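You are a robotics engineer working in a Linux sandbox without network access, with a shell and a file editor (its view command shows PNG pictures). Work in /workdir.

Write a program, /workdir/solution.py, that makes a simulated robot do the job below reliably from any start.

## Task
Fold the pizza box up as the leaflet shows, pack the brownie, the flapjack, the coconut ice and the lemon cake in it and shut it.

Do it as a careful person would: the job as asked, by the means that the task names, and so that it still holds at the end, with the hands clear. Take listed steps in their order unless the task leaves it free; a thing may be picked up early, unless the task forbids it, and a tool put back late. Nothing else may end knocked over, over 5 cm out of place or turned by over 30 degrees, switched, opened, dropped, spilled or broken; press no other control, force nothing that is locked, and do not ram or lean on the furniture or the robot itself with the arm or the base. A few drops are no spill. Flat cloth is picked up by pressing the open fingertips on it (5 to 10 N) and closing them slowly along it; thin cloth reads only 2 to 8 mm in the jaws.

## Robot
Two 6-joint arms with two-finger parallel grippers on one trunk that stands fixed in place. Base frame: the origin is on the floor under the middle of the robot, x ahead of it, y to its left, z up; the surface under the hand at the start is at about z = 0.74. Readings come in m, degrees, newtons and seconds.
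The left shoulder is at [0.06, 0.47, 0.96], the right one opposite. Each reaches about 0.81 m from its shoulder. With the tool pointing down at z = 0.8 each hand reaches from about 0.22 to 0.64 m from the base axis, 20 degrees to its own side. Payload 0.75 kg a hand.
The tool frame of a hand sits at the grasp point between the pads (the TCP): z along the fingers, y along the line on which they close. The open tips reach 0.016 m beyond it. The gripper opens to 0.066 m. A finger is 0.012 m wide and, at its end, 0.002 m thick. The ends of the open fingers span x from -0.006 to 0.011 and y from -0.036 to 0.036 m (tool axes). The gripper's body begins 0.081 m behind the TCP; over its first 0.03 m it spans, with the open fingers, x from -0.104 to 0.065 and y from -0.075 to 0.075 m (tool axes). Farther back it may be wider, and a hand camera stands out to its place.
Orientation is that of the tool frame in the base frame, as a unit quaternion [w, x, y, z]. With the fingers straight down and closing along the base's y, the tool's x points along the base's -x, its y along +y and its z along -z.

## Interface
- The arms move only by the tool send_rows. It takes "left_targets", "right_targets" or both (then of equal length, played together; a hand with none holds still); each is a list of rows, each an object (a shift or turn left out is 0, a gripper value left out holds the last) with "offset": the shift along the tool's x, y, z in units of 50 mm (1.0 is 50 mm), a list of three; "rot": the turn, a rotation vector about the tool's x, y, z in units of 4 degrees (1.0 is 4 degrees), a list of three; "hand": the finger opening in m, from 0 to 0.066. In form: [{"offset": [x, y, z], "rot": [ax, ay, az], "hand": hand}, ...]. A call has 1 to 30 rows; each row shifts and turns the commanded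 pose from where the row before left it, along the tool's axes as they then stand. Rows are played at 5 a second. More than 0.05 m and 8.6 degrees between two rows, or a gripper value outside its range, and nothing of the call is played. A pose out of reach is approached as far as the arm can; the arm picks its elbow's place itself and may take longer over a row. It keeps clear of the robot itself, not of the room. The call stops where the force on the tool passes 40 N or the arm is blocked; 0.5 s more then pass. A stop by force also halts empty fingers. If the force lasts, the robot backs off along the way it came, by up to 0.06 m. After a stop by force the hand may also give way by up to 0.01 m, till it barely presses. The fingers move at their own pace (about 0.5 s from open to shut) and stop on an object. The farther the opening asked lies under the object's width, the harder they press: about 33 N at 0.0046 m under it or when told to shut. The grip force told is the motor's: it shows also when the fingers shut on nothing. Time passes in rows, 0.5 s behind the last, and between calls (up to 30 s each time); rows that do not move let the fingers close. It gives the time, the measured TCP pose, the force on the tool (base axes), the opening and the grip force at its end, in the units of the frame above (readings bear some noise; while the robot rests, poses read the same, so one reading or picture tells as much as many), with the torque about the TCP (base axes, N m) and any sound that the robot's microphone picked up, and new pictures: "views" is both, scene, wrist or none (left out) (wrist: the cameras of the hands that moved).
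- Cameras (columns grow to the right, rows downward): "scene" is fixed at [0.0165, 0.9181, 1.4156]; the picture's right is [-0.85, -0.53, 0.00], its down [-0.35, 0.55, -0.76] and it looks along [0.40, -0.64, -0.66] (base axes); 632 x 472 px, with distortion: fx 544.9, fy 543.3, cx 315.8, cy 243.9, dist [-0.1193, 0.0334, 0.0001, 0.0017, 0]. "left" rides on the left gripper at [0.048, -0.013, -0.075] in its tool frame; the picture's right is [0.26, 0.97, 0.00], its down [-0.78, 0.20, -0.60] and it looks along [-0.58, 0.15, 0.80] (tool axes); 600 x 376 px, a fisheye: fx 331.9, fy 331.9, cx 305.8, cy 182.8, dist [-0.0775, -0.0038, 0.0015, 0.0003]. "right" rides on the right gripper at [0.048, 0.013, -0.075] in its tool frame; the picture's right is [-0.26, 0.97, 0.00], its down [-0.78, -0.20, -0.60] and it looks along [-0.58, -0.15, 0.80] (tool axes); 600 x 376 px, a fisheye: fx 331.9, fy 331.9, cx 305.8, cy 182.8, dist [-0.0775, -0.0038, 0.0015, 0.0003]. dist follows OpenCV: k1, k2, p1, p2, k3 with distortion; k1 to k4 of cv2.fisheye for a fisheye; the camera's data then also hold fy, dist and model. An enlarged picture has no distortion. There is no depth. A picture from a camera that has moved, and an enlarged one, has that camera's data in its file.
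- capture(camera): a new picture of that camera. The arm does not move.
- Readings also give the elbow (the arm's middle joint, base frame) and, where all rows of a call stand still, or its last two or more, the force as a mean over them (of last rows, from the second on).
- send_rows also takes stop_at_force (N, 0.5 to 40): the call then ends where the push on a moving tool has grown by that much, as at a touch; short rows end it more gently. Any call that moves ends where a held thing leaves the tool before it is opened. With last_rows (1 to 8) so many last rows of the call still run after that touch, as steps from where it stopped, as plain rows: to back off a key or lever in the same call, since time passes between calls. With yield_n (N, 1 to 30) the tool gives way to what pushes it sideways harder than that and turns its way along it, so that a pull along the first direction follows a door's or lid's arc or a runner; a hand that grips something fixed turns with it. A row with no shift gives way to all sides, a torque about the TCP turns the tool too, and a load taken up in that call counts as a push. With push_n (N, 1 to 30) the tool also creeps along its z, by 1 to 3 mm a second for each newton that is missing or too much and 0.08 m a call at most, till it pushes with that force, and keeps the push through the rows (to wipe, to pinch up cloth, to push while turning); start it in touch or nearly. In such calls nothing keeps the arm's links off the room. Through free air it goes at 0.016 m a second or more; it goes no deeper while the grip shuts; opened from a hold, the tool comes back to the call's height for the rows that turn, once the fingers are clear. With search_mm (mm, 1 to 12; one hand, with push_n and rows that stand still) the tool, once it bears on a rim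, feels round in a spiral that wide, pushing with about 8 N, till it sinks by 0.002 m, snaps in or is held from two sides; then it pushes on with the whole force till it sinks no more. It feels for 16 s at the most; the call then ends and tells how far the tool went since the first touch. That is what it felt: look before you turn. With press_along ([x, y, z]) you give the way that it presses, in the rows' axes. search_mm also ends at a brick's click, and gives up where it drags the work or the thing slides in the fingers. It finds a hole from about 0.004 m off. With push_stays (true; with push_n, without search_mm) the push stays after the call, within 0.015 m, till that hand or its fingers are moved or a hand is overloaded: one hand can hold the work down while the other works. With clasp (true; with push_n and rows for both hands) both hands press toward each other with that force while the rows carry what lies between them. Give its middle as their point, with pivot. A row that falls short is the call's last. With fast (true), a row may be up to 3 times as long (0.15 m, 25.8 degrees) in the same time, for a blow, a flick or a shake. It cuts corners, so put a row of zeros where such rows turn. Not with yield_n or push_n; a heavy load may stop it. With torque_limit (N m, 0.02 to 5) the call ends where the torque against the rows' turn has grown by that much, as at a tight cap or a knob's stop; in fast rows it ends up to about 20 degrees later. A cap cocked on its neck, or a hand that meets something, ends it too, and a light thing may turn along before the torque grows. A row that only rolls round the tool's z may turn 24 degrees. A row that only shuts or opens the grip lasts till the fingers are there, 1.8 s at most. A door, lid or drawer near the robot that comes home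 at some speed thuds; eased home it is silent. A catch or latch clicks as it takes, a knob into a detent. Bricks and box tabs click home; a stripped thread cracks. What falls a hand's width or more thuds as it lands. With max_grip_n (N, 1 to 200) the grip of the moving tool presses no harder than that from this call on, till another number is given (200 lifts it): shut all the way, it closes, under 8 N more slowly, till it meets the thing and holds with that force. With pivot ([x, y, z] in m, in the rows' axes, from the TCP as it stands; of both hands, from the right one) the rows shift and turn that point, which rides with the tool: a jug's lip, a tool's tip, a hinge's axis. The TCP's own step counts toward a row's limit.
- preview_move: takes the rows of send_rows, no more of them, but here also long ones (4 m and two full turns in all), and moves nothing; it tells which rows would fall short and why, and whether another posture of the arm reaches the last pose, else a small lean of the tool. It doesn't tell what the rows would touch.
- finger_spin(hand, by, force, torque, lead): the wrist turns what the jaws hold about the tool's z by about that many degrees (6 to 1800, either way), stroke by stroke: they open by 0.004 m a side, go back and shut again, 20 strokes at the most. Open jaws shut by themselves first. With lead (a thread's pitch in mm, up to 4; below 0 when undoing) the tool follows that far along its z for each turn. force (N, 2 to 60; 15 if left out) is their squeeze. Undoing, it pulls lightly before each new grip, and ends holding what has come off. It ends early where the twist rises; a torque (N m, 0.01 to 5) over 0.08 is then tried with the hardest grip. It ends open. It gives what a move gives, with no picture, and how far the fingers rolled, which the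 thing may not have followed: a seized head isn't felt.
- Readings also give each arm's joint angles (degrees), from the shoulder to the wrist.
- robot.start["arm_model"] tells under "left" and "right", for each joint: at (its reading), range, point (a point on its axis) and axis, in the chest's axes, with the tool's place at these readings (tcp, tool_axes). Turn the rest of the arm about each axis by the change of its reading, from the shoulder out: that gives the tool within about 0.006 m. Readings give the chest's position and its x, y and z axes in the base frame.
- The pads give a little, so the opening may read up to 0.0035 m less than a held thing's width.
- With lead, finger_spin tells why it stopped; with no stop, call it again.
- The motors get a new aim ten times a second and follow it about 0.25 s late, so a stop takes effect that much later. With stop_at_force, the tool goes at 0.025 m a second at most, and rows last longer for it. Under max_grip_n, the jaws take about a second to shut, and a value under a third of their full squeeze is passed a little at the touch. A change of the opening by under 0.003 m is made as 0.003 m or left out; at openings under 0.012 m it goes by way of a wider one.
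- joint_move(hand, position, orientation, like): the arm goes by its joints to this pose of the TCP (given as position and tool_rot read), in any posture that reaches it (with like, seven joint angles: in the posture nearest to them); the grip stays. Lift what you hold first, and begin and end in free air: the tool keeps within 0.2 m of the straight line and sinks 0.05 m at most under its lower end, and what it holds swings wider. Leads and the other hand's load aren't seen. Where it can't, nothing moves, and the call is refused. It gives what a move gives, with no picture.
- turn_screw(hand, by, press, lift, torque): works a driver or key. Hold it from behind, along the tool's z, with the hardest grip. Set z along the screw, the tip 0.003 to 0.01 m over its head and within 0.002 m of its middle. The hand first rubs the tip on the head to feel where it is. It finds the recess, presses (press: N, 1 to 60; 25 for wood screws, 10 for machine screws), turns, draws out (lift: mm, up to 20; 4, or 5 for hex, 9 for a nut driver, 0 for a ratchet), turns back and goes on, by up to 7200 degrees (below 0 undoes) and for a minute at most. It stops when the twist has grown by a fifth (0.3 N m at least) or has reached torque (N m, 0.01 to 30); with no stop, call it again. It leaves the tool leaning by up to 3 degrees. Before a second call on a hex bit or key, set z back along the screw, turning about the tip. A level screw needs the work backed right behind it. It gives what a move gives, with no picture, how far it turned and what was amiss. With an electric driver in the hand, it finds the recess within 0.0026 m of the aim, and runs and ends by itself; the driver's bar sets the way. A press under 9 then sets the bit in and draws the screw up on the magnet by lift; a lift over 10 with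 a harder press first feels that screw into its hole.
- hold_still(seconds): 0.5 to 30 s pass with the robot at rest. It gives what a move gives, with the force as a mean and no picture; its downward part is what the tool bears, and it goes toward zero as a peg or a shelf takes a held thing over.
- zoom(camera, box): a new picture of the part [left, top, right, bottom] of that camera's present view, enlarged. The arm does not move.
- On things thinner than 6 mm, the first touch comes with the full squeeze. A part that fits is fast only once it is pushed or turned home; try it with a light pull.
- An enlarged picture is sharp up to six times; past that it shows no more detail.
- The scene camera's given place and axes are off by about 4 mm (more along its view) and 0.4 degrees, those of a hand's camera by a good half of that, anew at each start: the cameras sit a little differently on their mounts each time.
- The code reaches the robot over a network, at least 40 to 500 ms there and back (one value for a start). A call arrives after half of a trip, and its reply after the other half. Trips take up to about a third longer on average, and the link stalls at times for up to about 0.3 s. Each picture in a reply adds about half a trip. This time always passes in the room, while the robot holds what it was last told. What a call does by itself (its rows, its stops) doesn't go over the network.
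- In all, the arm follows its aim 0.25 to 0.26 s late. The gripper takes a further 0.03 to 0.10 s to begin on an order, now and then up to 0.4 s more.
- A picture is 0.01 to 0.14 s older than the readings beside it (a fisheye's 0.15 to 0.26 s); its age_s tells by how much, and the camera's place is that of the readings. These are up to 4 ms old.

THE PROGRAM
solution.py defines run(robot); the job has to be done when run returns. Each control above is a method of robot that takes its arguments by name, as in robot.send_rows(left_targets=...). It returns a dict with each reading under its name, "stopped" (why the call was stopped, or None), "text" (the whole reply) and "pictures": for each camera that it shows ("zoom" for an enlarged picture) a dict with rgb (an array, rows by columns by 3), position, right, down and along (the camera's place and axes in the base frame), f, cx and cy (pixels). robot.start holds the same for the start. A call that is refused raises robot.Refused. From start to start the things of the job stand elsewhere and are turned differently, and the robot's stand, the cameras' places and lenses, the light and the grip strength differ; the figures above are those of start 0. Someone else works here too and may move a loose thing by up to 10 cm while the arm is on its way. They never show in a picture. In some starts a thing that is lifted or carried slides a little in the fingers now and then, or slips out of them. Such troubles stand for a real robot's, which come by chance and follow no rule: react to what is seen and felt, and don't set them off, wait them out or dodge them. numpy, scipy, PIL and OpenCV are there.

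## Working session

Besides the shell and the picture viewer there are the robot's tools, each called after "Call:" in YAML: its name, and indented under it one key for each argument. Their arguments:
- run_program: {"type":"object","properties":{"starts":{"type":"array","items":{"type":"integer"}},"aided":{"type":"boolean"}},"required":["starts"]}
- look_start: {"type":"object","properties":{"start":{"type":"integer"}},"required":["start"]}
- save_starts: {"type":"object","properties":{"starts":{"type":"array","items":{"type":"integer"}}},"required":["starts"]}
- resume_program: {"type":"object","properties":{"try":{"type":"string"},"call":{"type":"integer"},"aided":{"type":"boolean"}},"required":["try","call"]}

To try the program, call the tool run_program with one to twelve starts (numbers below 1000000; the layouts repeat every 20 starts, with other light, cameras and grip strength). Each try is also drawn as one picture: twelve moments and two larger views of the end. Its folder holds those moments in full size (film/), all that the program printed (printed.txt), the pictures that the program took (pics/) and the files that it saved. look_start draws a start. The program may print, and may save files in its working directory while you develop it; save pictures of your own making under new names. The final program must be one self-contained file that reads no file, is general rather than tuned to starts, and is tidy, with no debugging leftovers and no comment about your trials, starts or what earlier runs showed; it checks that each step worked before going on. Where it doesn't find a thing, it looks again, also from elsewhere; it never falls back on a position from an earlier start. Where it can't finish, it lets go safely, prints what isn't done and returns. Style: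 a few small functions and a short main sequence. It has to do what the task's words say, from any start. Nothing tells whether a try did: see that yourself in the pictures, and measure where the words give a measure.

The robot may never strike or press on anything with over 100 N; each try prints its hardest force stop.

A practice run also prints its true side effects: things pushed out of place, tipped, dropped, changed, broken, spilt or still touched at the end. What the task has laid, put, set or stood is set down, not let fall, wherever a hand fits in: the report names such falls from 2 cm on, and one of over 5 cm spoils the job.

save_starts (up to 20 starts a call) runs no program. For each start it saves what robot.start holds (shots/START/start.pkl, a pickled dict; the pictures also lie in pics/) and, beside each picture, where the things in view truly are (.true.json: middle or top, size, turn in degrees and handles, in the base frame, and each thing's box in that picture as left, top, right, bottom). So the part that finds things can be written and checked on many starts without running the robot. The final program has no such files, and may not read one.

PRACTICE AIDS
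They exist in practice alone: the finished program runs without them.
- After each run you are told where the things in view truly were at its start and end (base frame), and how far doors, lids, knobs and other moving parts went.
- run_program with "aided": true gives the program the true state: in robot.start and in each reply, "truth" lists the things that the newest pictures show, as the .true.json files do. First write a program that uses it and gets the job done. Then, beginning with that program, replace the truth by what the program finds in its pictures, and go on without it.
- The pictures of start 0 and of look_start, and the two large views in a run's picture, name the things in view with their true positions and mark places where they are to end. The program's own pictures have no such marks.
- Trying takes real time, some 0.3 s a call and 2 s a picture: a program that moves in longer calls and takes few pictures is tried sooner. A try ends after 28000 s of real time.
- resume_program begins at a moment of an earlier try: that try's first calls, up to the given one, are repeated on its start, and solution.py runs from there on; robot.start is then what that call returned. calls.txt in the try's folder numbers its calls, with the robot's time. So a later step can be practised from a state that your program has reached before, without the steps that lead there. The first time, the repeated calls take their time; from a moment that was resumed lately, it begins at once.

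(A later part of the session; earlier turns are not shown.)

```bash
cd /workdir && cat dev/room.py dev/cake.py dev/cal.py
```

```text
# ------------------------------------------------------------------ finding room
CELL = 5.0
XS, YS = np.arange(60, 860, CELL), np.arange(-520, 920, CELL)
CELLS = np.stack(np.meshgrid(XS, YS, [0.0], indexing='ij'), -1)[:, :, 0]
PLACES = np.mgrid[240:481:10, 20:441:14, -32:33:8].reshape(3, -1).T.astype(float)
HANDY_PLACE = vec(370, 160, 0)
ENOUGH, AMPLE = 7, 20


class Table:
    """Where the slab lies, where the table's near edge is, and how far back it is clear at each y."""

    def __init__(self, views, box, cakes):
        bare = box.covers(box.at(0, 0, 1e5), CELLS.reshape(-1, 3)).reshape(CELLS.shape[:2])
        for view in views:
            bare |= (view.sample(view.warmth, view.project(CELLS), 0) < -0.055) & (norm(CELLS - view.eye) < 3 * view.eye[2])
        bare = ndimage.binary_closing(bare, iterations=2)
        slab = ~bare & (np.min([norm(CELLS[..., :2] - cake[:2]) for cake in cakes], 0) < 90)
        run = np.zeros(bare.shape)
        for i in range(len(XS)):
            run[i] = (run[i - 1] + CELL) * (bare[i] | slab[i])
        rows = run.max(0) > 200
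        ends = XS[run.argmax(0)]
        self.near = np.percentile((ends - run.max(0))[rows], 30) + CELL
        self.far = ndimage.minimum_filter1d(np.interp(YS, YS[rows], ends[rows]), 5)
        self.slab = CELL * (ndimage.distance_transform_edt(~slab) - ndimage.distance_transform_edt(slab)) - 8

    def off_slab(self, points):
        cells = np.array([points[..., 0] - XS[0], points[..., 1] - YS[0]]) / CELL
        return ndimage.map_coordinates(self.slab, cells[..., None], order=1, mode='nearest')[..., 0]

    def clearance(self, points):
        """How far the points are from the leaflet and the other things at the back, and from the slab."""
        x, y, z = np.moveaxis(points, -1, 0)
        return np.minimum(np.interp(y, YS, self.far) + LEAFLET_SLOPE * z - x, np.maximum(self.off_slab(points), z - 30))


def off_platform(points):
    """How far the points are from the platform that the arms stand on."""
    return np.maximum(points[..., 0] - 178, np.maximum(points[..., 2] - 100, 20 - points[..., 2]))


class Bench:
    """The two hands, the box, the cakes and the table, as far as they are known."""

    def __init__(self, robot):
        self.robot, self.left, self.right = robot, Hand(robot, 'left'), Hand(robot, 'right')
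        self.left.other, self.right.other = self.right, self.left
        self.box = self.cakes = self.table = None
        self.stops = 0

    def moved(self, points, places):
        """Where the points would be if they went with the box to each of the places."""
        turns = rot(Z, places[:, 2] - self.box.place[2])
        return (points - self.box.at(0, 0)) @ turns.transpose(0, 2, 1) + (places * (1, 1, 0))[:, None]

    def box_room(self, places):
        points = self.moved(self.box.edges(Z)[0][::3], places)
        corners = self.moved(np.array([self.box.at(-86.5, v) for v in (-90, 90)]), places)
        return np.minimum(np.minimum(self.table.clearance(points), off_platform(points) + 10).min(1),
                          corners[..., 0].min(1) - self.table.near) + 5

    def hand_room(self, hand, way, places):
        """The least room that the hand has along the way, in mm, with a degree of a joint's range as 1.5 mm."""
        q, room, turns = NEUTRAL, np.inf, rot(Z, places[:, 2] - self.box.place[2])
        for p, R, gap, load in [(vec(*way[0][0][:2], max(110, way[0][0][2])), *way[0][1:3], FREE), *way]:
            shape = np.r_[[0 * X, Y * gap / 2, -Y * gap / 2], hull(gap)]
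            points, joints = self.moved(p + shape @ R.T, places), posture(hand.side, p, R)
            q = posture(hand.side, points[:, 0], turns @ R, q)
            true, read = (kinematics(hand.side, joints + k * (hand.give(joints, load)[0] - hand.offsets)) for k in (0, 1))
            drift = read[0] - true[0] + shape @ (read[1] - true[1]).T
            room = np.minimum(room, np.min([
                1.5 * slack(q - hand.offsets), REACH + 3 - norm(wrist(hand.side, points[:, 0], turns @ R)),
                self.table.clearance(points[:, 3:]).min(1),
                off_platform(points[:, 3:] + drift[3:]).min(1), off_platform(points[:, 3:]).min(1) + 4,
                points[:, :3, 0].min(1) - self.table.near + 100 * (p[2] > 12)], 0))
        return room

    def rooms(self, options, places):
        """The room for each option, a list of (hand, way), at each place; the earlier options are preferred."""
        return np.array([np.minimum(AMPLE, np.min([self.hand_room(*part, places) for part in option], 0)) - 0.5 * i
                         for i, option in enumerate(options.values())])

    def room(self, options):
        return self.rooms(options, self.box.place[None]).max()

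    def choose(self, options):
        return list(options)[self.rooms(options, self.box.place[None]).argmax()]

    def look_over(self, u, v, turn=-90):
        """Look at the box from above the point (u, v), or at the same part of it from as near as the left hand can go."""
        self.right.park()
        self.left.height = max(110, self.box.top() + 35)
        p, yaw = self.box.at(u, v, max(125, self.left.height)), self.box.place[2] + turn
        target = p + 70 * vec(cos(yaw), sin(yaw), 0)
        poses = [(spot, tool(atan(*(target - spot)[1::-1]) + swerve), OPEN, FREE)
                 for spot in np.linspace(p, vec(310, 280, p[2] + 40), 7) for swerve in (0, 30, -30)]
        self.left.travel(*poses[self.choose({i: [(self.left, [pose])] for i, pose in enumerate(poses)})][:3])
        return self.left.look().follow(self.box)

    def inspect(self, u, v, turn=-90):
        """See how the box lies; if it is not where it was, search for it from higher up."""
        for du, dv, y, yaw in ((0, 0, 0, 0), (-40, 40, 100, -90), (40, 70, -60, 40), (0, -50, 160, -30)):
            if self.look_over(u + du, v + dv, turn):
                return
            self.left.travel(vec(290, max(160, self.box.place[1] + 70 + y), max(240, self.left.height)), tool(yaw), OPEN)
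            self.left.look().follow(self.box, 130, 45)
        raise Trouble('the box is not to be seen clearly')

    def handles(self):
        """The ways to take the box by a standing side, which may lean in as long as its ears are straight."""
        box = self.box
        return {(name, turn, lean): [(self.left, [(box.bent({name: box.folds[name] + lean}).point(name, u, 0),
                                                   tool(box.place[2] + turn, lean, box.place[2] + 90 + 90 * np.sign(u)), 34, FREE)])]
                for lean in (0, 20) for name, u in (('near side', -115), ('far side', 115)) for turn in (-90, 90)
                if box.folds[name] > 50 and not (lean and box.folds[f'{name[:-5]} back ear'] > 20)}

    def carry(self, way, place):
        """Slide the box to a new place by the side that `way` leads to."""
        hand, box, (p, R, opening, _) = self.left, self.box, way[0]
        hand.travel(p + 50 * Z, R, opening)
        hand.go(p, R)
        hand.grip(0, 28)
        places = np.linspace(box.place, place, 5)[1:]
        hand.move(*[(point[0], rot(Z, yaw - box.place[2]) @ R, None, FREE)
                    for point, yaw in zip(self.moved(p[None], places), places[:, 2])], step=20)
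        box.place = place.copy()
        hand.grip(22, 200)
        hand.go(hand.goal()[0] + 50 * Z)

    def arrange(self, options):
        """Slide the box to a better place if none of the options has room where it is; tells whether it was moved."""
        room = lambda places: np.minimum(self.rooms(options, places).max(0), self.box_room(places))
        here, handles = self.box.place[None], self.handles()
        if room(here)[0] >= ENOUGH - 4 + 5 * self.stops or not handles:
            return False
        path = np.linspace(here, PLACES, 13)[1:]
        clear = np.min([self.box_room(places) for places in path], 0) > min(ENOUGH, self.box_room(here)[0] - 3)
        reach = np.minimum(self.rooms(handles, here), np.min([self.rooms(handles, places) for places in path[2::3]], 0))
        worth = np.where(clear & (reach.max(0) > 0), room(PLACES), -np.inf)
        best = np.argmax(worth - 0.025 * norm((PLACES - HANDY_PLACE) * (1, 1, 4)))
        if worth[best] < room(here)[0] + 4:
            return False
        handle = list(handles)[reach[:, best].argmax()]
        self.carry(handles[handle][0][1], PLACES[best])
        if self.box.folds[handle[0]] < 80:
            self.box.expect(handle[0], self.box.folds[handle[0]] + 4, 4)
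        return True

    def prepare(self, options, *viewpoint):
        """Bring the box to where one of options() has room, and return the key of the option to use."""
        for _ in range(3):
            if not self.arrange(options()):
                break
            self.inspect(*viewpoint)
        return self.choose(options())

    def withdraw(self):
        """Let go with both hands and park them, whichever can go first."""
        self.right.retreat()
        self.left.retreat()
        for hand in (self.right, self.left, self.right):
            with suppress(Stopped):
                hand.park()

    def persist(self, what, done, step, tries):
        """Repeat a step till done() sees that it has worked; after a stop the hands draw back first."""
        self.stops = 0
        for tries_left in range(tries, -1, -1):
            try:
                if done():
                    self.box.doubts.clear()
                    return
                if tries_left:
                    step()
            except Stopped:
                self.stops += 1
                self.withdraw()
        raise Trouble(what)


# ------------------------------------------------------------------ seeing the cakes
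CAKE, THICK, SLAB = 48, 22, 8
# name: least and greatest hue, least chroma, least red, and how far down from its top the cake has that colour
COLOURS = {'brownie': (10, 48, 0.17, 45, THICK), 'flapjack': (52, 78, 0.47, 80, THICK),
           'coconut ice': (-55, 10, 0.1, 80, THICK / 2), 'lemon cake': (69, 115, 0.12, 90, THICK)}


def cake_evidence(view, name):
    """1 where the picture has the cake's colour, -1 where it has another, 0 where it is dark or burnt out."""
    red, green, blue = np.moveaxis(np.log(view.rgb + 8), 2, 0)
    hue, chroma = atan(green - blue, red - green), np.hypot(green - blue, red - green)
    low, high, least_chroma, least_red, _ = COLOURS[name]
    darkest, burnt = view.picture['rgb'].min(2), view.picture['rgb'][..., 1] > 251
    coloured = (low < hue) & (hue < high) & (chroma > least_chroma * (1 - 0.6 * burnt)) & (view.rgb[..., 0] > least_red)
    return np.where(coloured & (darkest < 248), 1.0, -1.0 * (view.rgb[..., 1] > 90) * (darkest < 215))


def find_cake(views, name, middle, reach, base=SLAB):
    """The best square of the cake's colour within reach of `middle`: (x, y, height of its middle, yaw), and its match."""
    cell = 1 + (reach > 100)
    steps = np.arange(-reach - 40, reach + 40.1, cell)
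    grid = np.stack(np.meshgrid(middle[0] + steps, middle[1] + steps, [base + THICK], indexing='ij'), -1)[:, :, 0]
    some, both, count = 0, 0, 0.2
    for view in views:
        evidence, weight = cake_evidence(view, name), (view.eye[2] / norm(grid - view.eye)) ** 4
        top, foot = (view.sample(evidence, view.project(grid - depth * Z)) for depth in (0, COLOURS[name][-1]))
        some, both = some + weight * (top + foot) / 2, both + weight * np.clip(top, 0, 1) * np.clip(foot, 0, 1)
        count = count + weight * (abs(top) + abs(foot) > 0)
    patch, best = np.mgrid[-40:41:cell, -40:41:cell, :1][..., 0].T.swapaxes(0, 1), (-np.inf,)
    mean_over = lambda mask, image: cv2.filter2D(image / count, -1, mask / mask.sum(), borderType=cv2.BORDER_CONSTANT)
    too_far = norm(grid[..., :2] - middle[:2]) > reach
    for yaw in np.arange(0, 90, 1.5 * cell):
        out = abs(patch @ rot(Z, yaw)).max(2) - CAKE / 2
        inside, around = np.clip(0.5 - out / cell, 0, 1), np.clip(0.5 - (out - 5) / cell, 0, 1)
        match = mean_over(inside, some) - mean_over(around - inside, both) - too_far
        best = max(best, (match.max(), *grid.reshape(-1, 3)[match.argmax(), :2], base + THICK / 2, yaw))
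    return vec(*best[1:]), best[0]


def find_cakes(views):
    """The four cakes, sought round the one that shows best, and how well they match on average."""
    surest = max((find_cake(views, name, (430, -150), 260) for name in list(COLOURS)[:3]), key=lambda found: found[1])[0]
    found = {name: find_cake(views, name, surest, 150) for name in COLOURS}
    return {name: cake for name, (cake, _) in found.items()}, np.mean([match for _, match in found.values()])


# ------------------------------------------------------------------ calibration
# Viewpoints: x and y from the box's middle, z, then yaw, lean and the direction of the lean.
SURVEY = {'left': [(-100, 110, 170, 0, 0, 0), (-40, 220, 130, -90, 0, 0), (-10, 320, 150, -120, 20, 90),
                   (-50, 100, 120, -90, 35, 0), (20, 100, 120, -90, 35, 180), (-50, 0, 130, 0, 30, 90),
                   (-50, 40, 130, 90, 10, 90), (-50, 200, 140, 90, 30, 90), (-80, 260, 140, 0, 25, -90)],
          'right': [(-80, -250, 200, 60, 10, -110), (-40, -260, 130, 90, 0, 0), (-80, -170, 130, 0, 30, -90),
                    (-50, -150, 130, -90, 40, -110), (0, -220, 150, 130, 20, 180), (-120, -220, 140, 45, 20, 0)]}
LEAFLET_SLOPE = 0.36


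def look_from(hand, box, p, R):
    """Look from p or near it: within reach, and no farther out than the blank shows the table to be clear."""
    points = p + hull(OPEN) @ R.T
    p[0] = max(240, p[0] - max(0, np.max(points[:, 0] - LEAFLET_SLOPE * points[:, 2]) - max(450, box.place[0] + 100)))
    spots = np.linspace(p, vec(min(p[0], 330), 380 * hand.side, p[2]), 20)
    hand.travel(spots[np.minimum(slack(posture(hand.side, spots, R)), 6).argmax()], R, OPEN)
    return hand.look().balance()


def sighting(view, box):
    """The camera's pose in the box frame, measured in one picture of the flat blank, with its covariance."""
    _, nudge, covariance, support = view.fit(box, (0.01, 0.01), (20, 5), {})
    pivot, R = view.eye + view.axes @ vec(0, 30, 100) + nudge[:3], rot(nudge[3:]) @ view.axes
    noise = covariance[3:9, 3:9] + np.diag(np.repeat([0.9, 0.2], 3) ** 2)
    B = box.axes()
    return view, (pivot - box.at(0, 0)) @ B, B.T @ R, np.linalg.inv(np.linalg.cholesky(noise)), support


def adjust(hands, box, sightings):
    """Find the joint offsets, camera mounts and box place that explain the sightings; returns their misfits."""
    def misfits(x):
        B, errors = rot(Z, x[2]), []
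        for view, pivot, R, whiten, _ in sightings:
            eye, axes = view.hand.camera(view.q, *x[3:].reshape(2, 2, 6)[hands.index(view.hand)])
            shift = B @ pivot + vec(*x[:2], 0) - eye - axes @ vec(0, 30, 100)
            errors.append(whiten @ np.r_[shift, rotvec(B @ R @ axes.T)])
        return np.reshape(errors, (-1, 6))

    sd = np.tile(np.repeat([2.5, 2.5, 0.3], (6, 3, 3)), 2)
    x = np.r_[box.place, np.ravel([(hand.offsets, hand.mount_error) for hand in hands])]
    x = least_squares(lambda x: np.r_[misfits(x).ravel(), x[3:] / sd], x, loss='soft_l1', f_scale=2, ftol=1e-4).x
    box.place = x[:3]
    for hand, (offsets, mount_error) in zip(hands, x[3:].reshape(2, 2, 6)):
        hand.offsets, hand.mount_error = offsets, mount_error
    return norm(misfits(x))


def calibrate(hands):
    """Find the flat blank and use it as a target for both arms and their cameras; returns it and the pictures."""
    for y in (240, 140, 340):
        for hand in hands:
            hand.offsets, hand.mount_error = np.zeros(6), np.zeros(6)
        hands[0].travel(vec(270, y, 260), tool(0), OPEN)
        views, sightings, misfits = [hands[0].look().balance()], [], vec()
        box = views[0].search(Box((350, 200, 0)), 200, 45)
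        for hand in hands:
            for x, y, z, *attitude in SURVEY[hand.name]:
                with suppress(Stopped):
                    views.append(look_from(hand, box, box.at(0, 0) + (x, y, z), tool(*attitude)))
                    best = max((sighting(views[-1], seen) for seen in (box, views[-1].search(box, 50, 9))), key=lambda s: s[-1])
                    sightings += [best] * int(best[-1] > 40)
                    misfits = adjust(hands, box, sightings)
            hand.park()
        if np.sum(misfits < 6) >= 13:
            return box, views
    raise Trouble('the flat box is not to be seen clearly')
```

```bash
cd /workdir && cat dev/see.py dev/lid.py
```

```text
# ------------------------------------------------------------------ the box as hinged panels
def mirrored(half):
    return half + [(-u, v) for u, v in half[::-1]]


def make_panels():
    """name: (parent, middle of its crease, direction from the crease outward, outline), all as laid flat."""
    panels = {
        'floor': (None, (0, 0), 0, mirrored([(86.5, -91.6), (86.5, 91.6)])),
        'front': ('floor', (0, -91.6), -90, mirrored([(88.5, -142.6), (88.5, -91.6)])),
        'top': ('front', (0, -142.6), -90, mirrored([(84.5, -149.3), (84.5, -142.6)])),
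        'inner': ('top', (0, -149.3), -90, mirrored([(31, -198), (32, -201), (64, -201), (65, -198), (82, -198),
                                                     (84.5, -149.3)])),
        'back': ('floor', (0, 91.6), 90, mirrored([(87, 91.6), (87, 143)])),
        'lid': ('back', (0, 143), 90, mirrored([(81.6, 143), (81.6, 316)])),
        'flap': ('lid', (0, 316), 90, mirrored([(78, 316), (66.5, 358.5)]))}
    wing = [(81.6, 150), (91, 151.5), (99, 156), (108, 166), (117, 179), (126, 196), (126, 293), (81.6, 309.5)]
    ear = [(90, 88.3), (136.5, 88.3), (136.5, 127), (126, 147.5), (90, 147.5)]
    for name, s in (('near', -1), ('far', 1)):
        outline = [(86.5 * s, -88.3), (138 * s, -88.3), (138 * s, 88.3), (86.5 * s, 88.3)]
        panels[f'{name} side'] = ('floor', (86.5 * s, 0), 90 - 90 * s, outline)
        panels[f'{name} wing'] = ('lid', (81.6 * s, 245), 90 - 90 * s, [(u * s, v) for u, v in wing])
        for end, e in (('front', -1), ('back', 1)):
            panels[f'{name} {end} ear'] = (f'{name} side', (113 * s, 88.3 * e), 90 * e, [(u * s, v * e) for u, v in ear])
    return panels


def edge_points(outline):
    """Points along an outline in the card's middle plane, with their outward normals."""
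    corners = np.c_[outline, np.full(len(outline), 1.5)]
    sense = np.sign(cv2.contourArea(np.float32(outline), True))
    found = [(a + (b - a) * s / norm(b - a), sense * np.cross(b - a, Z) / norm(b - a))
             for a, b in zip(corners, np.roll(corners, -1, 0)) for s in np.arange(3, norm(b - a) - 2, 4)]
    return np.array(found).transpose(1, 0, 2)


PANELS = make_panels()
NAMES = list(PANELS)
EDGES = [edge_points(outline) for *_, outline in PANELS.values()]
EDGE_OWNER = np.concatenate([np.full(edge.shape[1], i) for i, edge in enumerate(EDGES)])
EDGE_POINT, EDGE_NORMAL = np.concatenate(EDGES, 1)


class Box:
    """Where the box lies (x, y, yaw) and how far each of its creases is folded.

    `doubts` tells how unsure some of the folds are, `outcomes` what else the last step may have led to,
    and `finished` holds the folds that are to change no more."""

    def __init__(self, place, folds=None):
        self.place, self.folds = np.array(place, float), dict(folds or dict.fromkeys(NAMES, 0.0))
        self.doubts, self.outcomes, self.finished = {}, [], {}

    def bent(self, folds):
        return Box(self.place, {**self.folds, **folds})

    def guesses(self):
        return [self.bent(folds) for folds in ({}, *self.outcomes)]

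    def expect(self, name, fold, doubt):
        self.folds[name], self.doubts[name] = fold, doubt

    def finish(self, folds):
        self.finished.update(folds)
        self.folds.update(folds)

    def axes(self):
        return rot(Z, self.place[2])

    def at(self, u, v, z=0):
        return vec(*self.place[:2], 0) + self.axes() @ vec(u, v, z)

    def frames(self):
        """For each panel, the turn and shift that take it from the flat blank into the world."""
        frames = {None: (self.axes(), self.at(0, 0))}
        for name, (parent, crease, outward, _) in PANELS.items():
            (R, t), pivot = frames[parent], vec(*crease, 1.5)
            fold = rot(vec(sin(outward), -cos(outward), 0), self.folds[name])
            frames[name] = R @ fold, t + R @ (pivot - fold @ pivot)
        return [np.array([frames[name][k] for name in NAMES]) for k in (0, 1)]

    def point(self, name, u, v, z=1.5):
        """Where the point (u, v, z) of the flat blank now is, on the named panel."""
        R, t = (part[NAMES.index(name)] for part in self.frames())
        return R @ vec(u, v, z) + t

    def top(self):
        return max(guess.edges(Z)[0][:, 2].max() for guess in self.guesses())

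    def edges(self, eye, which=slice(None)):
        """Edge points as they show from `eye`, their outward normals and the directions they run in."""
        R, t = (part[EDGE_OWNER[which]] for part in self.frames())
        p, out = np.einsum('nij,nj->ni', R, EDGE_POINT[which]) + t, np.einsum('nij,nj->ni', R, EDGE_NORMAL[which])
        face = R[:, :, 2] * np.sign(np.sum(R[:, :, 2] * (eye - p), 1))[:, None]
        return p + 1.5 * face * (np.sum(out * (eye - p), 1) < 0)[:, None], out, np.cross(face, out)

    def covers(self, eye, points):
        """Whether the rays from `eye` through the points meet the box."""
        hit = np.zeros(len(points), bool)
        for (*_, outline), R, t in zip(PANELS.values(), *self.frames()):
            o, d = (eye - t) @ R, (points - eye) @ R
            s = (1.5 - o[2]) / (d[:, 2] + 1e-9)
            corners = cv2.convexHull(np.float32(outline))[:, 0]
            a, b = np.roll(corners, -1, 0) - corners, (o + s[:, None] * d)[:, None, :2] - corners
            hit |= (s > 0) & np.all(a[:, 0] * b[..., 1] > a[:, 1] * b[..., 0], 1)
        return hit

    def outline(self, eye):
        """The edge points on the box's silhouette from `eye`, and unit steps from them away from the box."""
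        p, out, along = self.edges(eye)
        away = np.cross(along, p - eye)
        away *= (np.sign(np.sum(away * out, 1)) / norm(away))[:, None]
        inside, outside, farther = self.covers(eye, np.concatenate([p + s * away for s in (-3.5, 1.2, 7)])).reshape(3, -1)
        which = np.flatnonzero(inside & ~outside & ~farther)
        which = which[np.unique(np.round(90 * (p[which] - eye) / norm(p[which] - eye)[:, None]), True, axis=0)[1]]
        return which, p[which], away[which]


# ------------------------------------------------------------------ seeing the box
TABLE_COLOUR = vec(122, 149, 168)


class View:
    """A hand camera's picture. `kind` is 1 on card, -1 on the table and 0 elsewhere."""

    def __init__(self, picture, hand):
        self.picture, self.hand, self.q = picture, hand, hand.q.copy()
        self.develop()

    def develop(self):
        """Apply the hand's calibration as it now stands."""
        self.eye, self.axes = self.hand.camera(self.q, self.hand.offsets, self.hand.mount_error)
        raw, smooth = self.picture['rgb'], lambda image: cv2.GaussianBlur(np.float32(image), (0, 0), 0.7)
        burnt = raw > 251
        self.rgb = smooth(raw * np.where(burnt.sum(2, keepdims=True) > 1, 1, self.hand.gains))
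        self.contrast = self.rgb[..., 0] + 20 * smooth(burnt[..., 0]) - self.rgb[..., 2]
        self.warmth = self.contrast / (self.rgb.sum(2) + 60)
        self.kind = np.float32(self.warmth > 0.08) - np.float32(self.warmth < -0.04)

    def balance(self):
        """Take the camera's colour cast from the table, if the picture shows enough of it."""
        table = self.rgb[(self.kind < 0) & (self.rgb[..., 1] > 70)]
        if len(table) > 25000:
            gains = self.hand.gains * TABLE_COLOUR / np.median(table, 0)
            self.hand.gains = gains / gains.mean()
            self.develop()
        return self

    def project(self, points, nudge=np.zeros(6)):
        """Pixels of world points; `nudge` shifts and turns the camera about the hand's fingertips."""
        pivot = self.eye + self.axes @ vec(0, 30, 100)
        d = ((points - pivot - nudge[:3]) @ rot(nudge[3:]) + pivot - self.eye) @ self.axes
        r, c = norm(d[..., :2]) + 1e-9, self.picture
        t = np.minimum(np.arctan2(r, d[..., 2]), 1.5)
        t = t * np.polyval([*c['dist'][3::-1], 1], t * t) / r
        return d[..., :2] * t[..., None] * (c['f'], c['fy']) + (c['cx'], c['cy'])

    def sample(self, image, pixels, order=1):
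        return ndimage.map_coordinates(image, [pixels[..., 1], pixels[..., 0]], order=order)

    def agreement(self, box):
        """How many points of the box's silhouette have card just inside and table just outside, and how many have not."""
        _, p, away = box.outline(self.eye)
        blur = norm(p - self.eye)[:, None] / 160
        deep, inside, outside, beyond = (self.sample(self.kind, self.project(p + (s + np.sign(s) * blur) * away), 0)
                                         for s in (-3, -1.5, 1.5, 3))
        return np.sum((inside > 0) & (outside < 0)), np.sum((deep < 0) & (inside < 0) | (outside > 0) & (beyond > 0))

    def score(self, box):
        return np.subtract(*self.agreement(box))

    def search(self, box, reach, spin):
        """The box at the best of a grid of places around its own."""
        _, p, away = box.outline(self.eye)
        steps = np.arange(-reach, reach + 1, 10.0)
        shifts = np.stack(np.meshgrid(steps, steps, [0]), -1).reshape(-1, 1, 3)
        centre, best = box.at(0, 0), (-np.inf, 0)
        for turn in np.arange(-spin, spin + 1, 3.0):
            inside, outside = (self.sample(self.kind, self.project(
                (p[::4] + s * away[::4] - centre) @ rot(Z, turn).T + centre + shifts), 0) for s in (-9, 9))
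            scores = np.sum((inside > 0) & (outside < 0), 1) - 0.5 * np.sum((inside < 0) | (outside > 0), 1)
            if scores.max() > best[0]:
                best = scores.max(), vec(*shifts[scores.argmax(), 0, :2], turn)
        return Box(box.place + best[1], box.folds)

    def edge_offsets(self, pixels, normals, reach):
        """Distances along the normals to the nearest change from card to table (NaN where there is none)."""
        steps = np.arange(-reach - 3, reach + 3.1, 0.5)
        line = pixels[:, None] + steps[:, None] * normals[:, None]
        contrast, kind = self.sample(self.contrast, line), self.sample(self.kind, line, 0)
        slope = contrast[:, 4:-8] - contrast[:, 8:-4]
        strength = np.where((kind[:, :-12] > 0) & (kind[:, 12:] < 0), slope, 0) * (1 - 0.3 * abs(steps[6:-6]) / reach)
        rows, best = np.arange(len(pixels)), np.clip(strength.argmax(1), 1, slope.shape[1] - 2)
        before, at, after = (slope[rows, best + k] for k in (-1, 0, 1))
        fine = np.clip(0.5 * (before - after) / np.minimum(before - 2 * at + after, -1e-3), -1, 1)
        return np.where(strength[rows, best] > 10, steps[6:-6][best] + 0.5 * fine, np.nan)

    def fit(self, box, place_sd, camera_sd, fold_sd):
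        """Fit the box's place, its folds and the camera to the silhouette.

        Returns the fitted box, the camera's nudge, the covariance and the number of edge points that agree."""
        names = list(fold_sd)
        sd = np.r_[np.repeat(place_sd, (2, 1)), np.repeat(camera_sd, 3), [fold_sd[name] for name in names]]
        x = np.zeros(len(sd))
        model = lambda x: Box(box.place + x[:3], {**box.folds, **{n: box.folds[n] + d for n, d in zip(names, x[9:])}})
        for reach in (30, 20, 12, 7, 4, 3):
            which, p, away = model(x).outline(self.eye)
            pixels = self.project(p, x[3:9])
            normals = self.project(p + away, x[3:9]) - pixels
            normals /= norm(normals)[:, None] + 1e-9
            offsets = self.edge_offsets(pixels, normals, reach)
            which, pixels, normals, offsets = (a[np.isfinite(offsets)] for a in (which, pixels, normals, offsets))
            J = np.transpose([np.sum((self.project(model(y).edges(self.eye, which)[0], y[3:9]) - pixels) * normals, 1)
                              for y in x + 1e-4 * np.eye(len(x))]) / 1e-4
            step, scale = np.zeros(len(x)), max(0.6, reach / 6)
            for _ in range(10):
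                weight = 0.3 / (scale ** 2 + (offsets - J @ step) ** 2)
                information = J.T @ (J * weight[:, None]) + np.diag(sd ** -2.0)
                step = np.linalg.solve(information, J.T @ (weight * offsets) - x / sd ** 2)
            x = x + step
        return model(x), x[3:9], np.linalg.inv(information), np.sum(abs(offsets - J @ step) < 1.2)

    def refold(self, box, name, doubt):
        """The box with one fold at the angle, near its own, that matches the picture best."""
        trials = [(box.bent({name: box.folds[name] + change}), change)
                  for change in np.arange(-3 * doubt, 3 * doubt + 1, 4) if box.folds[name] + change > -20]
        return max(trials, key=lambda trial: self.score(trial[0]) - (trial[1] / doubt) ** 2)[0]

    def match(self, guess, doubts):
        """The box near `guess` that fits the picture best, and how unsure its folds then are."""
        seen = self.fit(guess, (8, 3), (0.5, 0.15), {})[0]
        for name in (name for name, doubt in doubts.items() if doubt > 8):
            seen = self.refold(seen, name, doubts[name])
        seen, _, covariance, _ = self.fit(seen, (8, 3), (0.5, 0.15), doubts)
        return seen, dict(zip(doubts, np.sqrt(np.diag(covariance)[9:])))

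    def follow(self, box, reach=60, spin=12):
        """Bring the box's place and folds up to date, if the picture shows it well; tells whether it does."""
        guesses = [(guess, 5) for guess in box.guesses()]
        found = [self.search(guess, reach, spin) for guess, _ in guesses]
        guesses += [(guess, 0) for guess in found if norm((guess.place - box.place) * (1, 1, 3)) > 11]
        for least_doubt, tolerance in ((2, 0.12), (9, 0.3)):
            doubts = {name: max(least_doubt, box.doubts.get(name, 0)) for name in NAMES if box.folds[name] > 5 or name in box.doubts}
            fits = [(*self.match(guess, doubts), favour) for guess, favour in guesses]
            seen, doubts, _ = max(fits, key=lambda fit: self.score(fit[0]) + fit[2])
            agreeing, against = self.agreement(seen)
            if agreeing >= 30 and against <= tolerance * agreeing:
                box.place, box.folds, box.outcomes = seen.place, {**seen.folds, **box.finished}, []
                box.doubts = {name: max(3.5, doubts[name]) for name in box.doubts}
                return True
        return False


# ------------------------------------------------------------------ the lid
def swung(box, angle, flap=None):
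    """The box with its lid swung up and over by `angle`: first the back wall stands up, then the lid comes down."""
    return box.bent({'back': min(angle, 90), 'lid': max(angle - 90, 0), 'flap': flap or box.folds['flap']})


def astride(box, tip, lean, gap, which, opening, load=FREE):
    """The waypoint that has the finger toward the lid (which = 1) or the front (-1) at `tip`, leaning toward the lid."""
    R = tool(box.place[2], lean, box.place[2] + 90)
    return tip - which * R[:, 1] * gap / 2, R, opening, load


def lift_point(box, angle, depth=26, opening=0, pull=0):
    """The hand on the flap's faces, with the lid lifted to `angle`."""
    flap = box.folds['flap']
    tip = swung(box, angle, min(flap, 126 - angle)).point('flap', 0, 316 + depth)
    return astride(box, tip, max(-36, 90 - flap - angle), 0, 0, opening, push(pull * box.axes() @ vec(0, cos(angle), sin(angle))))


def raise_lid(bench):
    """Lift the lid by its flap, with the box pinned, so that the back wall's crease holds it off the table."""
    box, left = bench.box, bench.left
    ways = lambda: [(bench.right, pin_way(box, -86.5, -50, 53)), (left, [lift_point(box, angle) for angle in (0, 30, 60, 85, 106)])]

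    def done():
        bench.inspect(0, 230)
        return box.folds['back'] + box.folds['lid'] > 27

    def step():
        bench.prepare(lambda: {0: ways()}, 0, 230)
        start = box.folds['back']
        left.travel(*lift_point(box, start, 110, 34)[:3])
        pin(bench.right, pin_way(box, -86.5, -50, 53), 16)
        left.move(lift_point(box, start, 26, 34))
        left.grip(0, 20)
        box.expect('back', 38, 12)
        box.expect('lid', 0, 4)
        for angle in np.linspace(start, 106, 12)[1:]:
            left.move(lift_point(box, angle, pull=3), step=25)
        bench.robot.hold_still(seconds=10)
        left.move(*[lift_point(box, angle) for angle in (95, 80, 65, 52)], step=25)
        left.grip(40, 200)
        left.move(lift_point(box, 52, 90, 40))
        unpin(bench.right)

    bench.persist('the lid is not raised', done, step, 3)


def push_way(box, angles):
    """The left hand's shut fingertips on the lid's outer face, sliding toward its crease as it comes down."""
    return [astride(box, swung(box, angle).point('lid', 0, 143 + np.interp(angle, (130, 155), (146, 75)), 0), 33, 4, -1, 0)
            for angle in angles]


def backstop_way(box):
    """From the lid round to behind the back wall."""
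    return [(box.at(0, v, z), tool(box.place[2], 28, box.place[2] + 90), 0, FREE) for v, z in ((40, 105), (135, 85), (135, 32), (95, 32))]


def tuck_point(box, angle, reach, depth, z=0, newtons=0, lean=25):
    """The right hand with one fingertip on the lid and the other `reach` from its crease, `depth` below its top."""
    slope = 180 - angle + lean
    gap = min(OPEN, depth / sin(slope))
    tip = swung(box, angle).point('lid', 0, 143 + reach - gap * cos(slope), 0) + z * Z
    return astride(box, tip, -lean, gap, 1, gap, push(box.axes() @ vec(0, newtons, 0)))


def push_lid(hand, box):
    """Swing the lid over from behind till its flap hangs just before the front wall."""
    start = np.clip(box.folds['back'] + box.folds['lid'] - 25, 20, 50)
    way = push_way(box, (*np.arange(start, 131, 10), 140, 148, 155, 159))
    hand.travel(way[0][0] + box.axes() @ vec(0, 75, 0), way[0][1], 0)
    hand.move(*way, step=14)
    box.expect('back', 90, 3)
    box.expect('lid', 68, 5)


def tuck(hand, other, box):
    """Take the lid over, bend its flap in behind the front wall with the other hand as a backstop, and press it shut."""
    at = lambda *values: tuck_point(box, *values)
    hand.travel(*at(161, 212, 30, 60, 0, 18)[:3], height=160)
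    if not hand.look().follow(box, 0, 0):
        raise Stopped('the lid is not where it was pushed')
    hand.move(at(161, 212, 30, 45, 0, 18), at(161, 212, 30, 6, 0, 18))
    hand.settle(1.5)
    hand.move(at(161, 198, 30, 1, 0, 16), step=5, max_grip_n=12)
    other.move(*backstop_way(box)[:-1])
    other.move(backstop_way(box)[-1], step=8)
    for values in ((161, 186, 30, 0, 1), (161, 178, 31, 0, 1.5), (161, 170, 32, 0, 2), (161, 165, 32, 0, 2.5),
                   (164, 165, 32, 0, 2.5), (167, 165, 31, 0, 2.5), (170, 165, 30, 0, 2.5)):
        hand.move(at(*values), step=4)
    for values in ((170, 178, 28), (171, 190, 24), (174, 205, 20), (178, 210, 20), (180, 210, 20), (182, 210, 20)):
        hand.move(at(*values), step=5)
    other.go(other.goal()[0] + box.axes() @ vec(0, 60, 40))
    other.park()
    hand.move(at(180, 210, 20, 10), at(180, 210, 20, 100))


def shut_lid(bench):
    box, viewpoint = bench.box, (0, 120)
    ways = lambda: [(bench.left, push_way(box, (20, 60, 100, 130, 159)) + backstop_way(box)),
                    (bench.right, [tuck_point(box, *values) for values in
                                   ((161, 212, 30, 60, 0, 18), (161, 198, 30, 0, 0, 16), (161, 165, 32), (180, 210, 20))])]

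    def done():
        for least in (165, 176):    # the second look is from lower down, where a lid that is just ajar shows
            bench.inspect(*viewpoint)
            if box.folds['back'] + box.folds['lid'] < least:
                return False
        return True

    def step():
        bench.prepare(lambda: {0: ways()}, *viewpoint)
        try:
            push_lid(bench.left, box)
            tuck(bench.right, bench.left, box)
        finally:
            box.folds.update(back=88, lid=93, flap=86)
            box.doubts = {'back': 2, 'lid': 5}
            box.outcomes = [dict(back=back, lid=lid, flap=flap)
                            for back, lid, flap in ((88, 80, 30), (88, 68, 58), (60, 47, 58), (48, 40, 58), (38, 10, 58))]

    bench.persist('the lid is not shut', done, step, 4)
```

```bash
cd /workdir && cat dev/ops.py
```

```text
# ------------------------------------------------------------------ creasing a panel with one hand
WIDTH = {'side': 51.5, 'wing': 44.4, 'flap': 42.5, 'inner': 55.4, 'front': 58.5}
LEEWAY = {'side': 55, 'wing': 30}
EARS = ('near back ear', 'far back ear', 'near front ear', 'far front ear')


def springback(angle):
    """The angle at which a crease rests after it has been folded to `angle`."""
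    return max(0, 0.58 * (angle - 12))


class Straddle:
    """A hand astride a crease: one fingertip, `inside` from it, pins the card while the other works the panel."""

    def __init__(self, hand, box, name, shift, twist):
        _, (u, v), outward, _ = PANELS['top' if name == 'inner' else name]
        self.hand, self.crease, self.out = hand, box.at(u, v + shift, 3), box.axes() @ vec(cos(outward), sin(outward), 0)
        self.upright, self.twist = tool(box.place[2] - (90 if outward % 180 == 0 else 0)), twist
        self.width, self.rest = WIDTH[name.split()[-1]], max(0, box.folds[name])
        self.rolled, self.reached = name == 'front', self.rest
        self.detour = 10 * self.out * (self.rolled and self.rest < 15)
        self.inside = min(40, 62 - self.width * cos(self.rest) - 0.06 * self.rest)
        self.force, self.wanted, self.extra = 0 * Z, 18 * Z, Z
        self.lean, self.lag, self.borne = 0, 0, 1

    def way(self):
        """The hand's course through a pass, under a usual load."""
        course = ((-4, OPEN, 0), (12, 60, 4), (20, 58, 4), (28, 54, 4), (36, 46, 4), (45, 20, 4))
        return [(*self.at(lean, gap)[:3], push(-26 * Z - drag * self.out)) for lean, gap, drag in course]

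    def at(self, lean, gap, opening=None, z=0):
        """The waypoint at a lean toward the card's middle. A sideways twist keeps the wrist from straightening."""
        twist, lean = self.twist * np.clip(lean - 16, 0, 18), lean + self.lag
        n = self.out * cos(lean) + Z * sin(lean)
        anchor = self.crease - self.inside * self.out + (z + 6 * abs(sin(twist))) * Z
        return (anchor + n * gap / 2, rot(n, twist) @ rot(np.cross(self.out, Z), lean) @ self.upright,
                gap if opening is None else opening, push(self.force, n * gap * (0.5 - self.borne)))

    def slid(self):
        """How far the pinning fingertip has gone inward, with the card or over it."""
        p, R = self.hand.pose()
        return (self.crease - p + R[:, 1] * np.sign(R[:, 1] @ self.out) * self.hand.gap / 2) @ self.out - self.inside

    def step(self, press, drag, lean, gap, opening, squeeze):
        """Go to a lean, pressing down and dragging inward, with corrections for how the last step ended."""
        hand, slid, n = self.hand, self.slid(), self.hand.pose()[1][:, 1]
        wanted = press * Z + max(0, min(drag, 0.38 * hand.force[2]) - 0.3 * max(0, slid - 4)) * self.out
        self.extra = np.clip(self.extra + (0.3, 0.3, 0.5) * (self.wanted - hand.force), (-7, -7, -9), (7, 7, 11))
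        self.wanted, self.force = wanted, -wanted - self.extra
        self.lag = np.clip(self.lag + 0.5 * (self.lean - np.degrees(np.arctan(n[2] / (n @ self.out)))), -4, 4) * (lean > 5)
        self.lean = lean
        return hand.move(self.at(lean, gap, opening, np.clip(slid, 0, 12) * sin(lean)), step=8, max_grip_n=squeeze)

    def share(self):
        """The part of the press that the pinning fingertip bears."""
        hand = self.hand
        turning = 1000 * hand.moment @ np.cross(Z, self.out) + TIP[2] * hand.force @ self.out
        return 0.5 + turning / (hand.gap * max(hand.force[2], 5))

    def land(self):
        """Set the pinning fingertip on the card and the other beyond the panel's edge."""
        self.hand.travel(*self.at(0, OPEN, z=110)[:3])
        self.lean, self.borne = (-2.8, 0.8) if self.rest < 4 else (-2, 1)
        p, *rest = self.at(self.lean, OPEN, z=self.width * sin(self.rest) + 8)
        self.hand.move(*[(p + self.detour + z * Z, *rest) for z in (55, 0) if self.detour.any()], (p, *rest))
        self.hand.settle(2.5)
        way, self.force = self.at(self.lean, OPEN), -14 * Z
        self.hand.move(way, self.at(self.lean, OPEN), step=15)

    def level(self, press, drag, opening):
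        """Bring the press up to strength, with a little of it on the outer fingertip so that it is down on the table."""
        for _ in range(6):
            self.step(press, drag, self.lean, self.hand.gap, opening, 5)
            error = 0.8 - self.share()
            if abs(error) < 0.13 and self.hand.force[2] > press - 2.5:
                return
            self.borne += min(error, 0.5) if error > -0.13 else -0.45

    def rise(self, lean):
        """The panel's angle less the hand's lean, while the panel's edge stays where it met the finger."""
        return np.degrees(np.arcsin(min(0.75, sin(self.rest) + self.inside / self.width * sin(lean))))

    def span(self, lean):
        return self.inside * cos(lean) + self.width * cos(self.rise(lean))

    def least(self, angle, lean):
        """The fingers' gap at which the panel stands at `angle`."""
        if angle - lean < 86:
            return self.inside * cos(lean) + self.width * cos(angle + 4 - lean)
        return self.inside * sin(angle) / sin(angle - lean)

    def angle(self):
        """How far the panel is folded, going by the fingers' gap."""
        angles = np.arange(self.lean, 175.0)
        return np.interp(-self.hand.gap, [-self.least(angle, self.lean) for angle in angles], angles)

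    def pinched(self, angle, vigour):
        """Lean over with the panel's edge between the fingers; tells whether the edge stayed with them."""
        hand, firm = self.hand, np.interp(self.rest + 5 * self.rolled, (3, 4, 9), (1, 0.5, 0))
        for lean in (self.lean + 0.4, -1.3, 0, 2, 5, 9, 14, 19, 25, 31) if firm > 0.7 else (2, 8, 15, 22, 29, 36, 41, 45):
            hold = firm * vigour * np.interp(lean, (-3, 0, 2, 19, 31), (0.3, 0.85, 1, 1, 0.8))
            squeeze = 7.5 - lean / 10 + 11 * hold
            gap, least = hand.gap + self.span(lean) - self.span(self.lean), self.least(angle, lean) if lean > 9 else 0
            held = self.step(22 + 8.5 * firm, max(min(4, lean / 4), 12 * hold), lean,
                             max(least, gap - 0.5), max(least - 1, gap - 3 - squeeze / 4), squeeze)
            if not held or self.rise(lean) < 22 and hand.gap < gap - 2.5 - squeeze / 8 and lean > 2:
                return False
            self.reached = lean + self.rise(lean) + 2 if self.rise(lean) < 22 else self.angle()
            if self.reached > angle - 4 or lean > 25 and self.inside + self.slid() < 5:
                return False
        return firm < 0.7

    def fold(self, angle, vigour):
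        """Pinch the panel's edge, lean the hand and close it, till the panel is at `angle` or goes no farther."""
        hand, least = self.hand, self.least(angle, 45)
        self.land()
        if self.rest < 4:
            self.level(24, 0, OPEN)
        self.step(24 if self.rest < 4 else 20, 0, self.lean, 62, 60, 5)
        hand.grip(54, 5)
        if self.rest < 4:
            self.level(30, 2, 54)
            self.borne += 0.2
        if not self.pinched(angle, vigour):
            return
        while self.reached < angle - 4 and self.rise(45) > 31:
            gap = hand.gap
            self.step(24, 4, 45, max(least, gap - 5), max(least - 2, gap - 7), 5 if gap > 0.75 * self.inside else 14)
            self.reached = self.angle()
            if hand.gap > gap - 1 or self.inside + self.slid() < 5:
                return

    def pull(self, distance):
        """Draw the box outward with the pinning fingertip, which catches in the crease of the half-raised panel."""
        self.land()
        self.force = 4 * self.out - 10 * Z
        start = self.at(6, OPEN)
        self.crease = self.crease + (distance + self.inside) * self.out
        self.hand.move(start, self.at(6, OPEN), step=8)
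        self.force = 0 * Z
        self.hand.move(self.at(6, OPEN, z=4), self.at(6, OPEN, z=100))

    def leave(self):
        """Let the panel spring back while the card is still pinned, then lift off."""
        hand = self.hand
        self.force, self.lag, gap = -10 * Z, 0, hand.gap
        hand.move(self.at(self.lean, gap, hand.opening))
        hand.move(self.at(self.lean, gap + 3), self.at(self.lean / 2, OPEN, max(gap + 3, OPEN - 12)), self.at(1, OPEN),
                  step=12, max_grip_n=200)
        self.force = 0 * Z
        p, *rest = self.at(1, OPEN, z=4)
        hand.move((p, *rest), *[(p - 8 * self.rolled * self.out + z * Z, *rest) for z in (10, 100)])


def straddles(bench, name):
    leeway = LEEWAY.get(name.split()[-1], 0)
    return {(shift, twist): [(bench.left, Straddle(bench.left, bench.box, name, shift, twist).way())]
            for shift in (0, -leeway, leeway) for twist in (0, 1, -1)}


def crease(bench, name, enough, angle, dwell=0):
    """Fold a panel over to `angle`, pass by pass, till it rests at `enough` degrees or more."""
    box, (_, (u, v), outward, _) = bench.box, PANELS[name]
    viewpoint = lambda out: (u + out * cos(outward), v + out * sin(outward), -90 * (outward % 180 == 0))
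    vigours = cycle((1, 1, 1.25, 0.85))

    def done():
        if 0 < box.folds[name] < 22:
            bench.look_over(*viewpoint(-110))
        if box.folds[name] > 55:
            bench.inspect(*viewpoint(-80))
        if box.folds[name] < 60:
            bench.inspect(*viewpoint(10))
        return box.folds[name] >= enough

    def step():
        straddle = Straddle(bench.left, box, name, *bench.prepare(lambda: straddles(bench, name), *viewpoint(10)))
        places = box.place + np.outer((0, 45), straddle.out)
        here, farther = bench.rooms(straddles(bench, name), places).max(0)
        if straddle.rest > 8 and here < min(0, farther - 5) and bench.box_room(places)[1] > -5:
            straddle.pull(45)
            box.place = places[1]
            return
        try:
            straddle.fold(angle, next(vigours))
        except Stopped:
            bench.stops += 1
        rest = max(straddle.rest, springback(straddle.reached))
        box.expect(name, rest, 3 + 0.35 * (rest - straddle.rest))
        box.doubts.update({ear: 7 for ear in EARS if PANELS[ear][0] == name and straddle.reached > 100})
        if name == 'front' and straddle.reached > 84:
            box.expect('inner', 77, 5)
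        if dwell and straddle.reached > angle - 25:
            bench.robot.hold_still(seconds=dwell)
        straddle.leave()

    bench.persist(f'the {name} panel is not folded', done, step, 16)


def fold_sides(bench):
    room = lambda name: min(ENOUGH, bench.room(straddles(bench, name)))
    for name in sorted(('far side', 'near side'), key=room, reverse=True):
        crease(bench, name, 75, 139, 15)


# ------------------------------------------------------------------ the ears and the front
def pin_way(box, u, v, z):
    """The shut fingertips coming down on the box, their broad way across it."""
    return [(box.at(u, v, z + height), tool(box.place[2], 28, box.place[2] - 90), 0, FREE) for height in (45, 8, 1)]


def pin(hand, way, newtons):
    hand.travel(*way[0][:3])
    hand.move(way[1])
    hand.settle(2)
    hand.move(way[2], (*way[2][:3], push(-newtons * Z)))


def unpin(hand):
    p, R = hand.goal()
    hand.move((p, R, None, FREE), (p + 15 * Z, R, None, FREE), (p - 90 * R[:, 2], R, None, FREE))


def ear_point(box, name, fold, side=90, opening=0, rise=0):
    """The left hand on an ear's faces, with the ear and its side folded that far."""
    su, sv = np.sign(PANELS[name][1])
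    bent, turn = box.bent({PANELS[name][0]: side, name: fold}), box.place[2] + su * sv * fold
    return bent.point(name, su * 121, sv * 135) + rise * Z, tool(turn - 90 * su * sv, 12, turn + 90), opening, FREE


def fold_ear(bench, name, angle, dwell):
    """Turn an ear in to `angle` with the left hand, while the right one pins the card."""
    box, left, (su, sv) = bench.box, bench.left, np.sign(PANELS[name][1])
    viewpoint, rest = (-45 * su, 95 * sv, 90 * su - 90), springback(angle) + 4
    pinning = lambda: pin_way(box, -62 * su * (sv < 0), -184, 3)
    turning = lambda first, last: [ear_point(box, name, fold) for fold in np.linspace(first, last, 9)]

    def done():
        bench.inspect(*viewpoint)
        return box.folds[name] > rest - 14

    def step():
        bench.prepare(lambda: {0: [(bench.right, pinning()), (left, [ear_point(box, name, 0, 78, 36), *turning(0, angle)])]}, *viewpoint)
        start, side = box.folds[name], box.folds[PANELS[name][0]]
        left.travel(*ear_point(box, name, start, side, 36, 45)[:3])
        pin(bench.right, pinning(), 15)
        left.move(ear_point(box, name, start, side, 36))
        left.settle()
        left.grip(0, 20)
        box.expect(name, rest, 12)
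        left.move(*turning(start, angle))
        bench.robot.hold_still(seconds=dwell)
        left.move(*turning(angle, rest + 8))
        left.move(ear_point(box, name, rest, 85, 26), ear_point(box, name, rest, 85, 26, 45), max_grip_n=200)
        unpin(bench.right)

    bench.persist(f'the {name} is not folded in', done, step, 4)


LOCKED = {'front': 90, 'top': 78, 'inner': 101, 'near side': 89, 'far side': 89, 'near front ear': 90, 'far front ear': 90}
SPRUNG = {'front': 51, 'top': 2, 'inner': 85, 'near side': 81, 'far side': 81, 'near front ear': 81, 'far front ear': 81}


def roll_point(box, tip, gap, lean, press=0, drag=0):
    """The left hand across the front wall: one fingertip at `tip` (v, z), the other outside and lower by the lean."""
    R = rot(box.axes() @ X, lean) @ tool(box.place[2], np.interp(gap, (11, 30), (8, 0)), box.place[2])
    return box.at(52, *tip) - R[:, 1] * gap / 2, R, gap, push(box.axes() @ vec(0, drag, -press))


def hold_way(box):
    """The right hand coming down on the faces of the near side."""
    R = rot(box.axes() @ Y, -8) @ tool(box.place[2] + 90, 22, box.place[2] - 90)
    return [(box.at(-92, 8, 36) - back * R[:, 2], R, 34, FREE) for back in (85, 0)]


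def press_way(box):
    """The right hand's shut fingertips coming down on the front wall's top."""
    R = tool(box.place[2] + 90, 18, box.place[2] + 177)
    return [(box.at(-58, v, z) - back * R[:, 2], R, 0, push(-newtons * Z))
            for v, z, back, newtons in ((-220, 80, 40, 0), (-84, 110, 40, 0), (-84, 66, 0, 0), (-84, 56, 0, 34))]


def roll_over(hand, other, box):
    """Stand the front wall up and push the inner wall down over the ears; tells whether it went down.

    The other hand keeps the box from sliding, but gives way a little under the push."""
    at = lambda *values: roll_point(box, *values)
    _, v, z = (box.point('inner', 0, -184) - box.at(0, 0)) @ box.axes()
    hand.travel(*at((v - 2, 108), 54, 4)[:3])
    other.travel(*press_way(box)[0][:3])
    other.move(press_way(box)[1], *hold_way(box))
    other.grip(0, 14)
    hand.move(at((v - 2, max(z, 66) + 8), 54, 6), at((min(v + 8, -76), max(z, 70) - 4), 54, 12), at((-76, 66), 52, 18, 1), step=12)
    hand.move(at((-62, 66), 46, 21, 1, 1), step=6, max_grip_n=14)
    for given in (10, 4, 4):
        box.place = box.place + box.axes() @ vec(0, given, 0)
        hand.move(*[at((-53, 65), 42, 21, 0, 3)] * 3, step=4)
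        hand.move(at((-54, 52), 40, 18, 3, 3), at((-58, 43), 36, 14, 5, 3), at((-63, 37), 31, 10, 6, 1.5), step=4)
        if rolled := hand.pose()[0][2] < hand.goal()[0][2] + 7:
            break
    other.grip(34, 200)
    other.move(hold_way(box)[0])
    return rolled


def pinch_walls(hand, box):
    """Squeeze the inner wall against the front wall, easing off between squeezes to let the fingers slide down."""
    hand.move(roll_point(box, (-74, 28), 20, 5, 7, 1), roll_point(box, (-82, 20), 11, 0, 5), step=5)
    for _ in range(3):
        hand.grip(0, 20)
        hand.move((*roll_point(box, (-83, 19), 10, 0)[:2], None, push(-6 * Z)))
        hand.grip(0, 8)
        if hand.gap < 15:
            break
    return 6.5 < hand.gap < 18


def press_top(hand, box):
    """Press on the front wall's top, harder and harder, till the tabs click into their slots."""
    hand.move(press_way(box)[1])
    hand.look().follow(box, 0, 0)
    away, above, near, on = press_way(box)
    hand.move(near)
    hand.settle(1.5)
    with suppress(Stopped):
        for newtons in (8, 16, 22, 26, 30, 33, 36):
            hand.move((*on[:3], push(-newtons * Z)))
            if 'click' in hand.reply['text']:
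                break
    hand.move(near, above, away)


def lock_front(bench):
    box, left, right, viewpoint = bench.box, bench.left, bench.right, (-90, -40, 0)
    rolling = lambda: [roll_point(box, *values) for values in (((-105, 90), 54, 6), ((-43, 65), 42, 21), ((-72, 19), 11, 0))]

    def done():
        bench.inspect(*viewpoint)
        return box.folds['front'] > 80 and box.folds['top'] > 60

    def step():
        bench.prepare(lambda: {0: [(right, press_way(box) + hold_way(box)), (left, rolling())]}, *viewpoint)
        outcomes = [SPRUNG]
        try:
            if roll_over(left, right, box) and pinch_walls(left, box):
                outcomes = [LOCKED, {**SPRUNG, 'top': 32}]
                box.folds.update({**LOCKED, 'top': 57, 'inner': 121})
                box.doubts = {}
                press_top(right, box)
        finally:
            box.folds.update(outcomes[0])
            box.outcomes, box.doubts = outcomes[1:], {'front': 5, 'top': 4, 'inner': 6}
        left.grip(OPEN, 200)
        left.go(left.goal()[0] + 95 * Z)

    bench.persist('the inner wall is not locked', done, step, 5)
    box.finish({**LOCKED, 'near back ear': 97, 'far back ear': 97})
```

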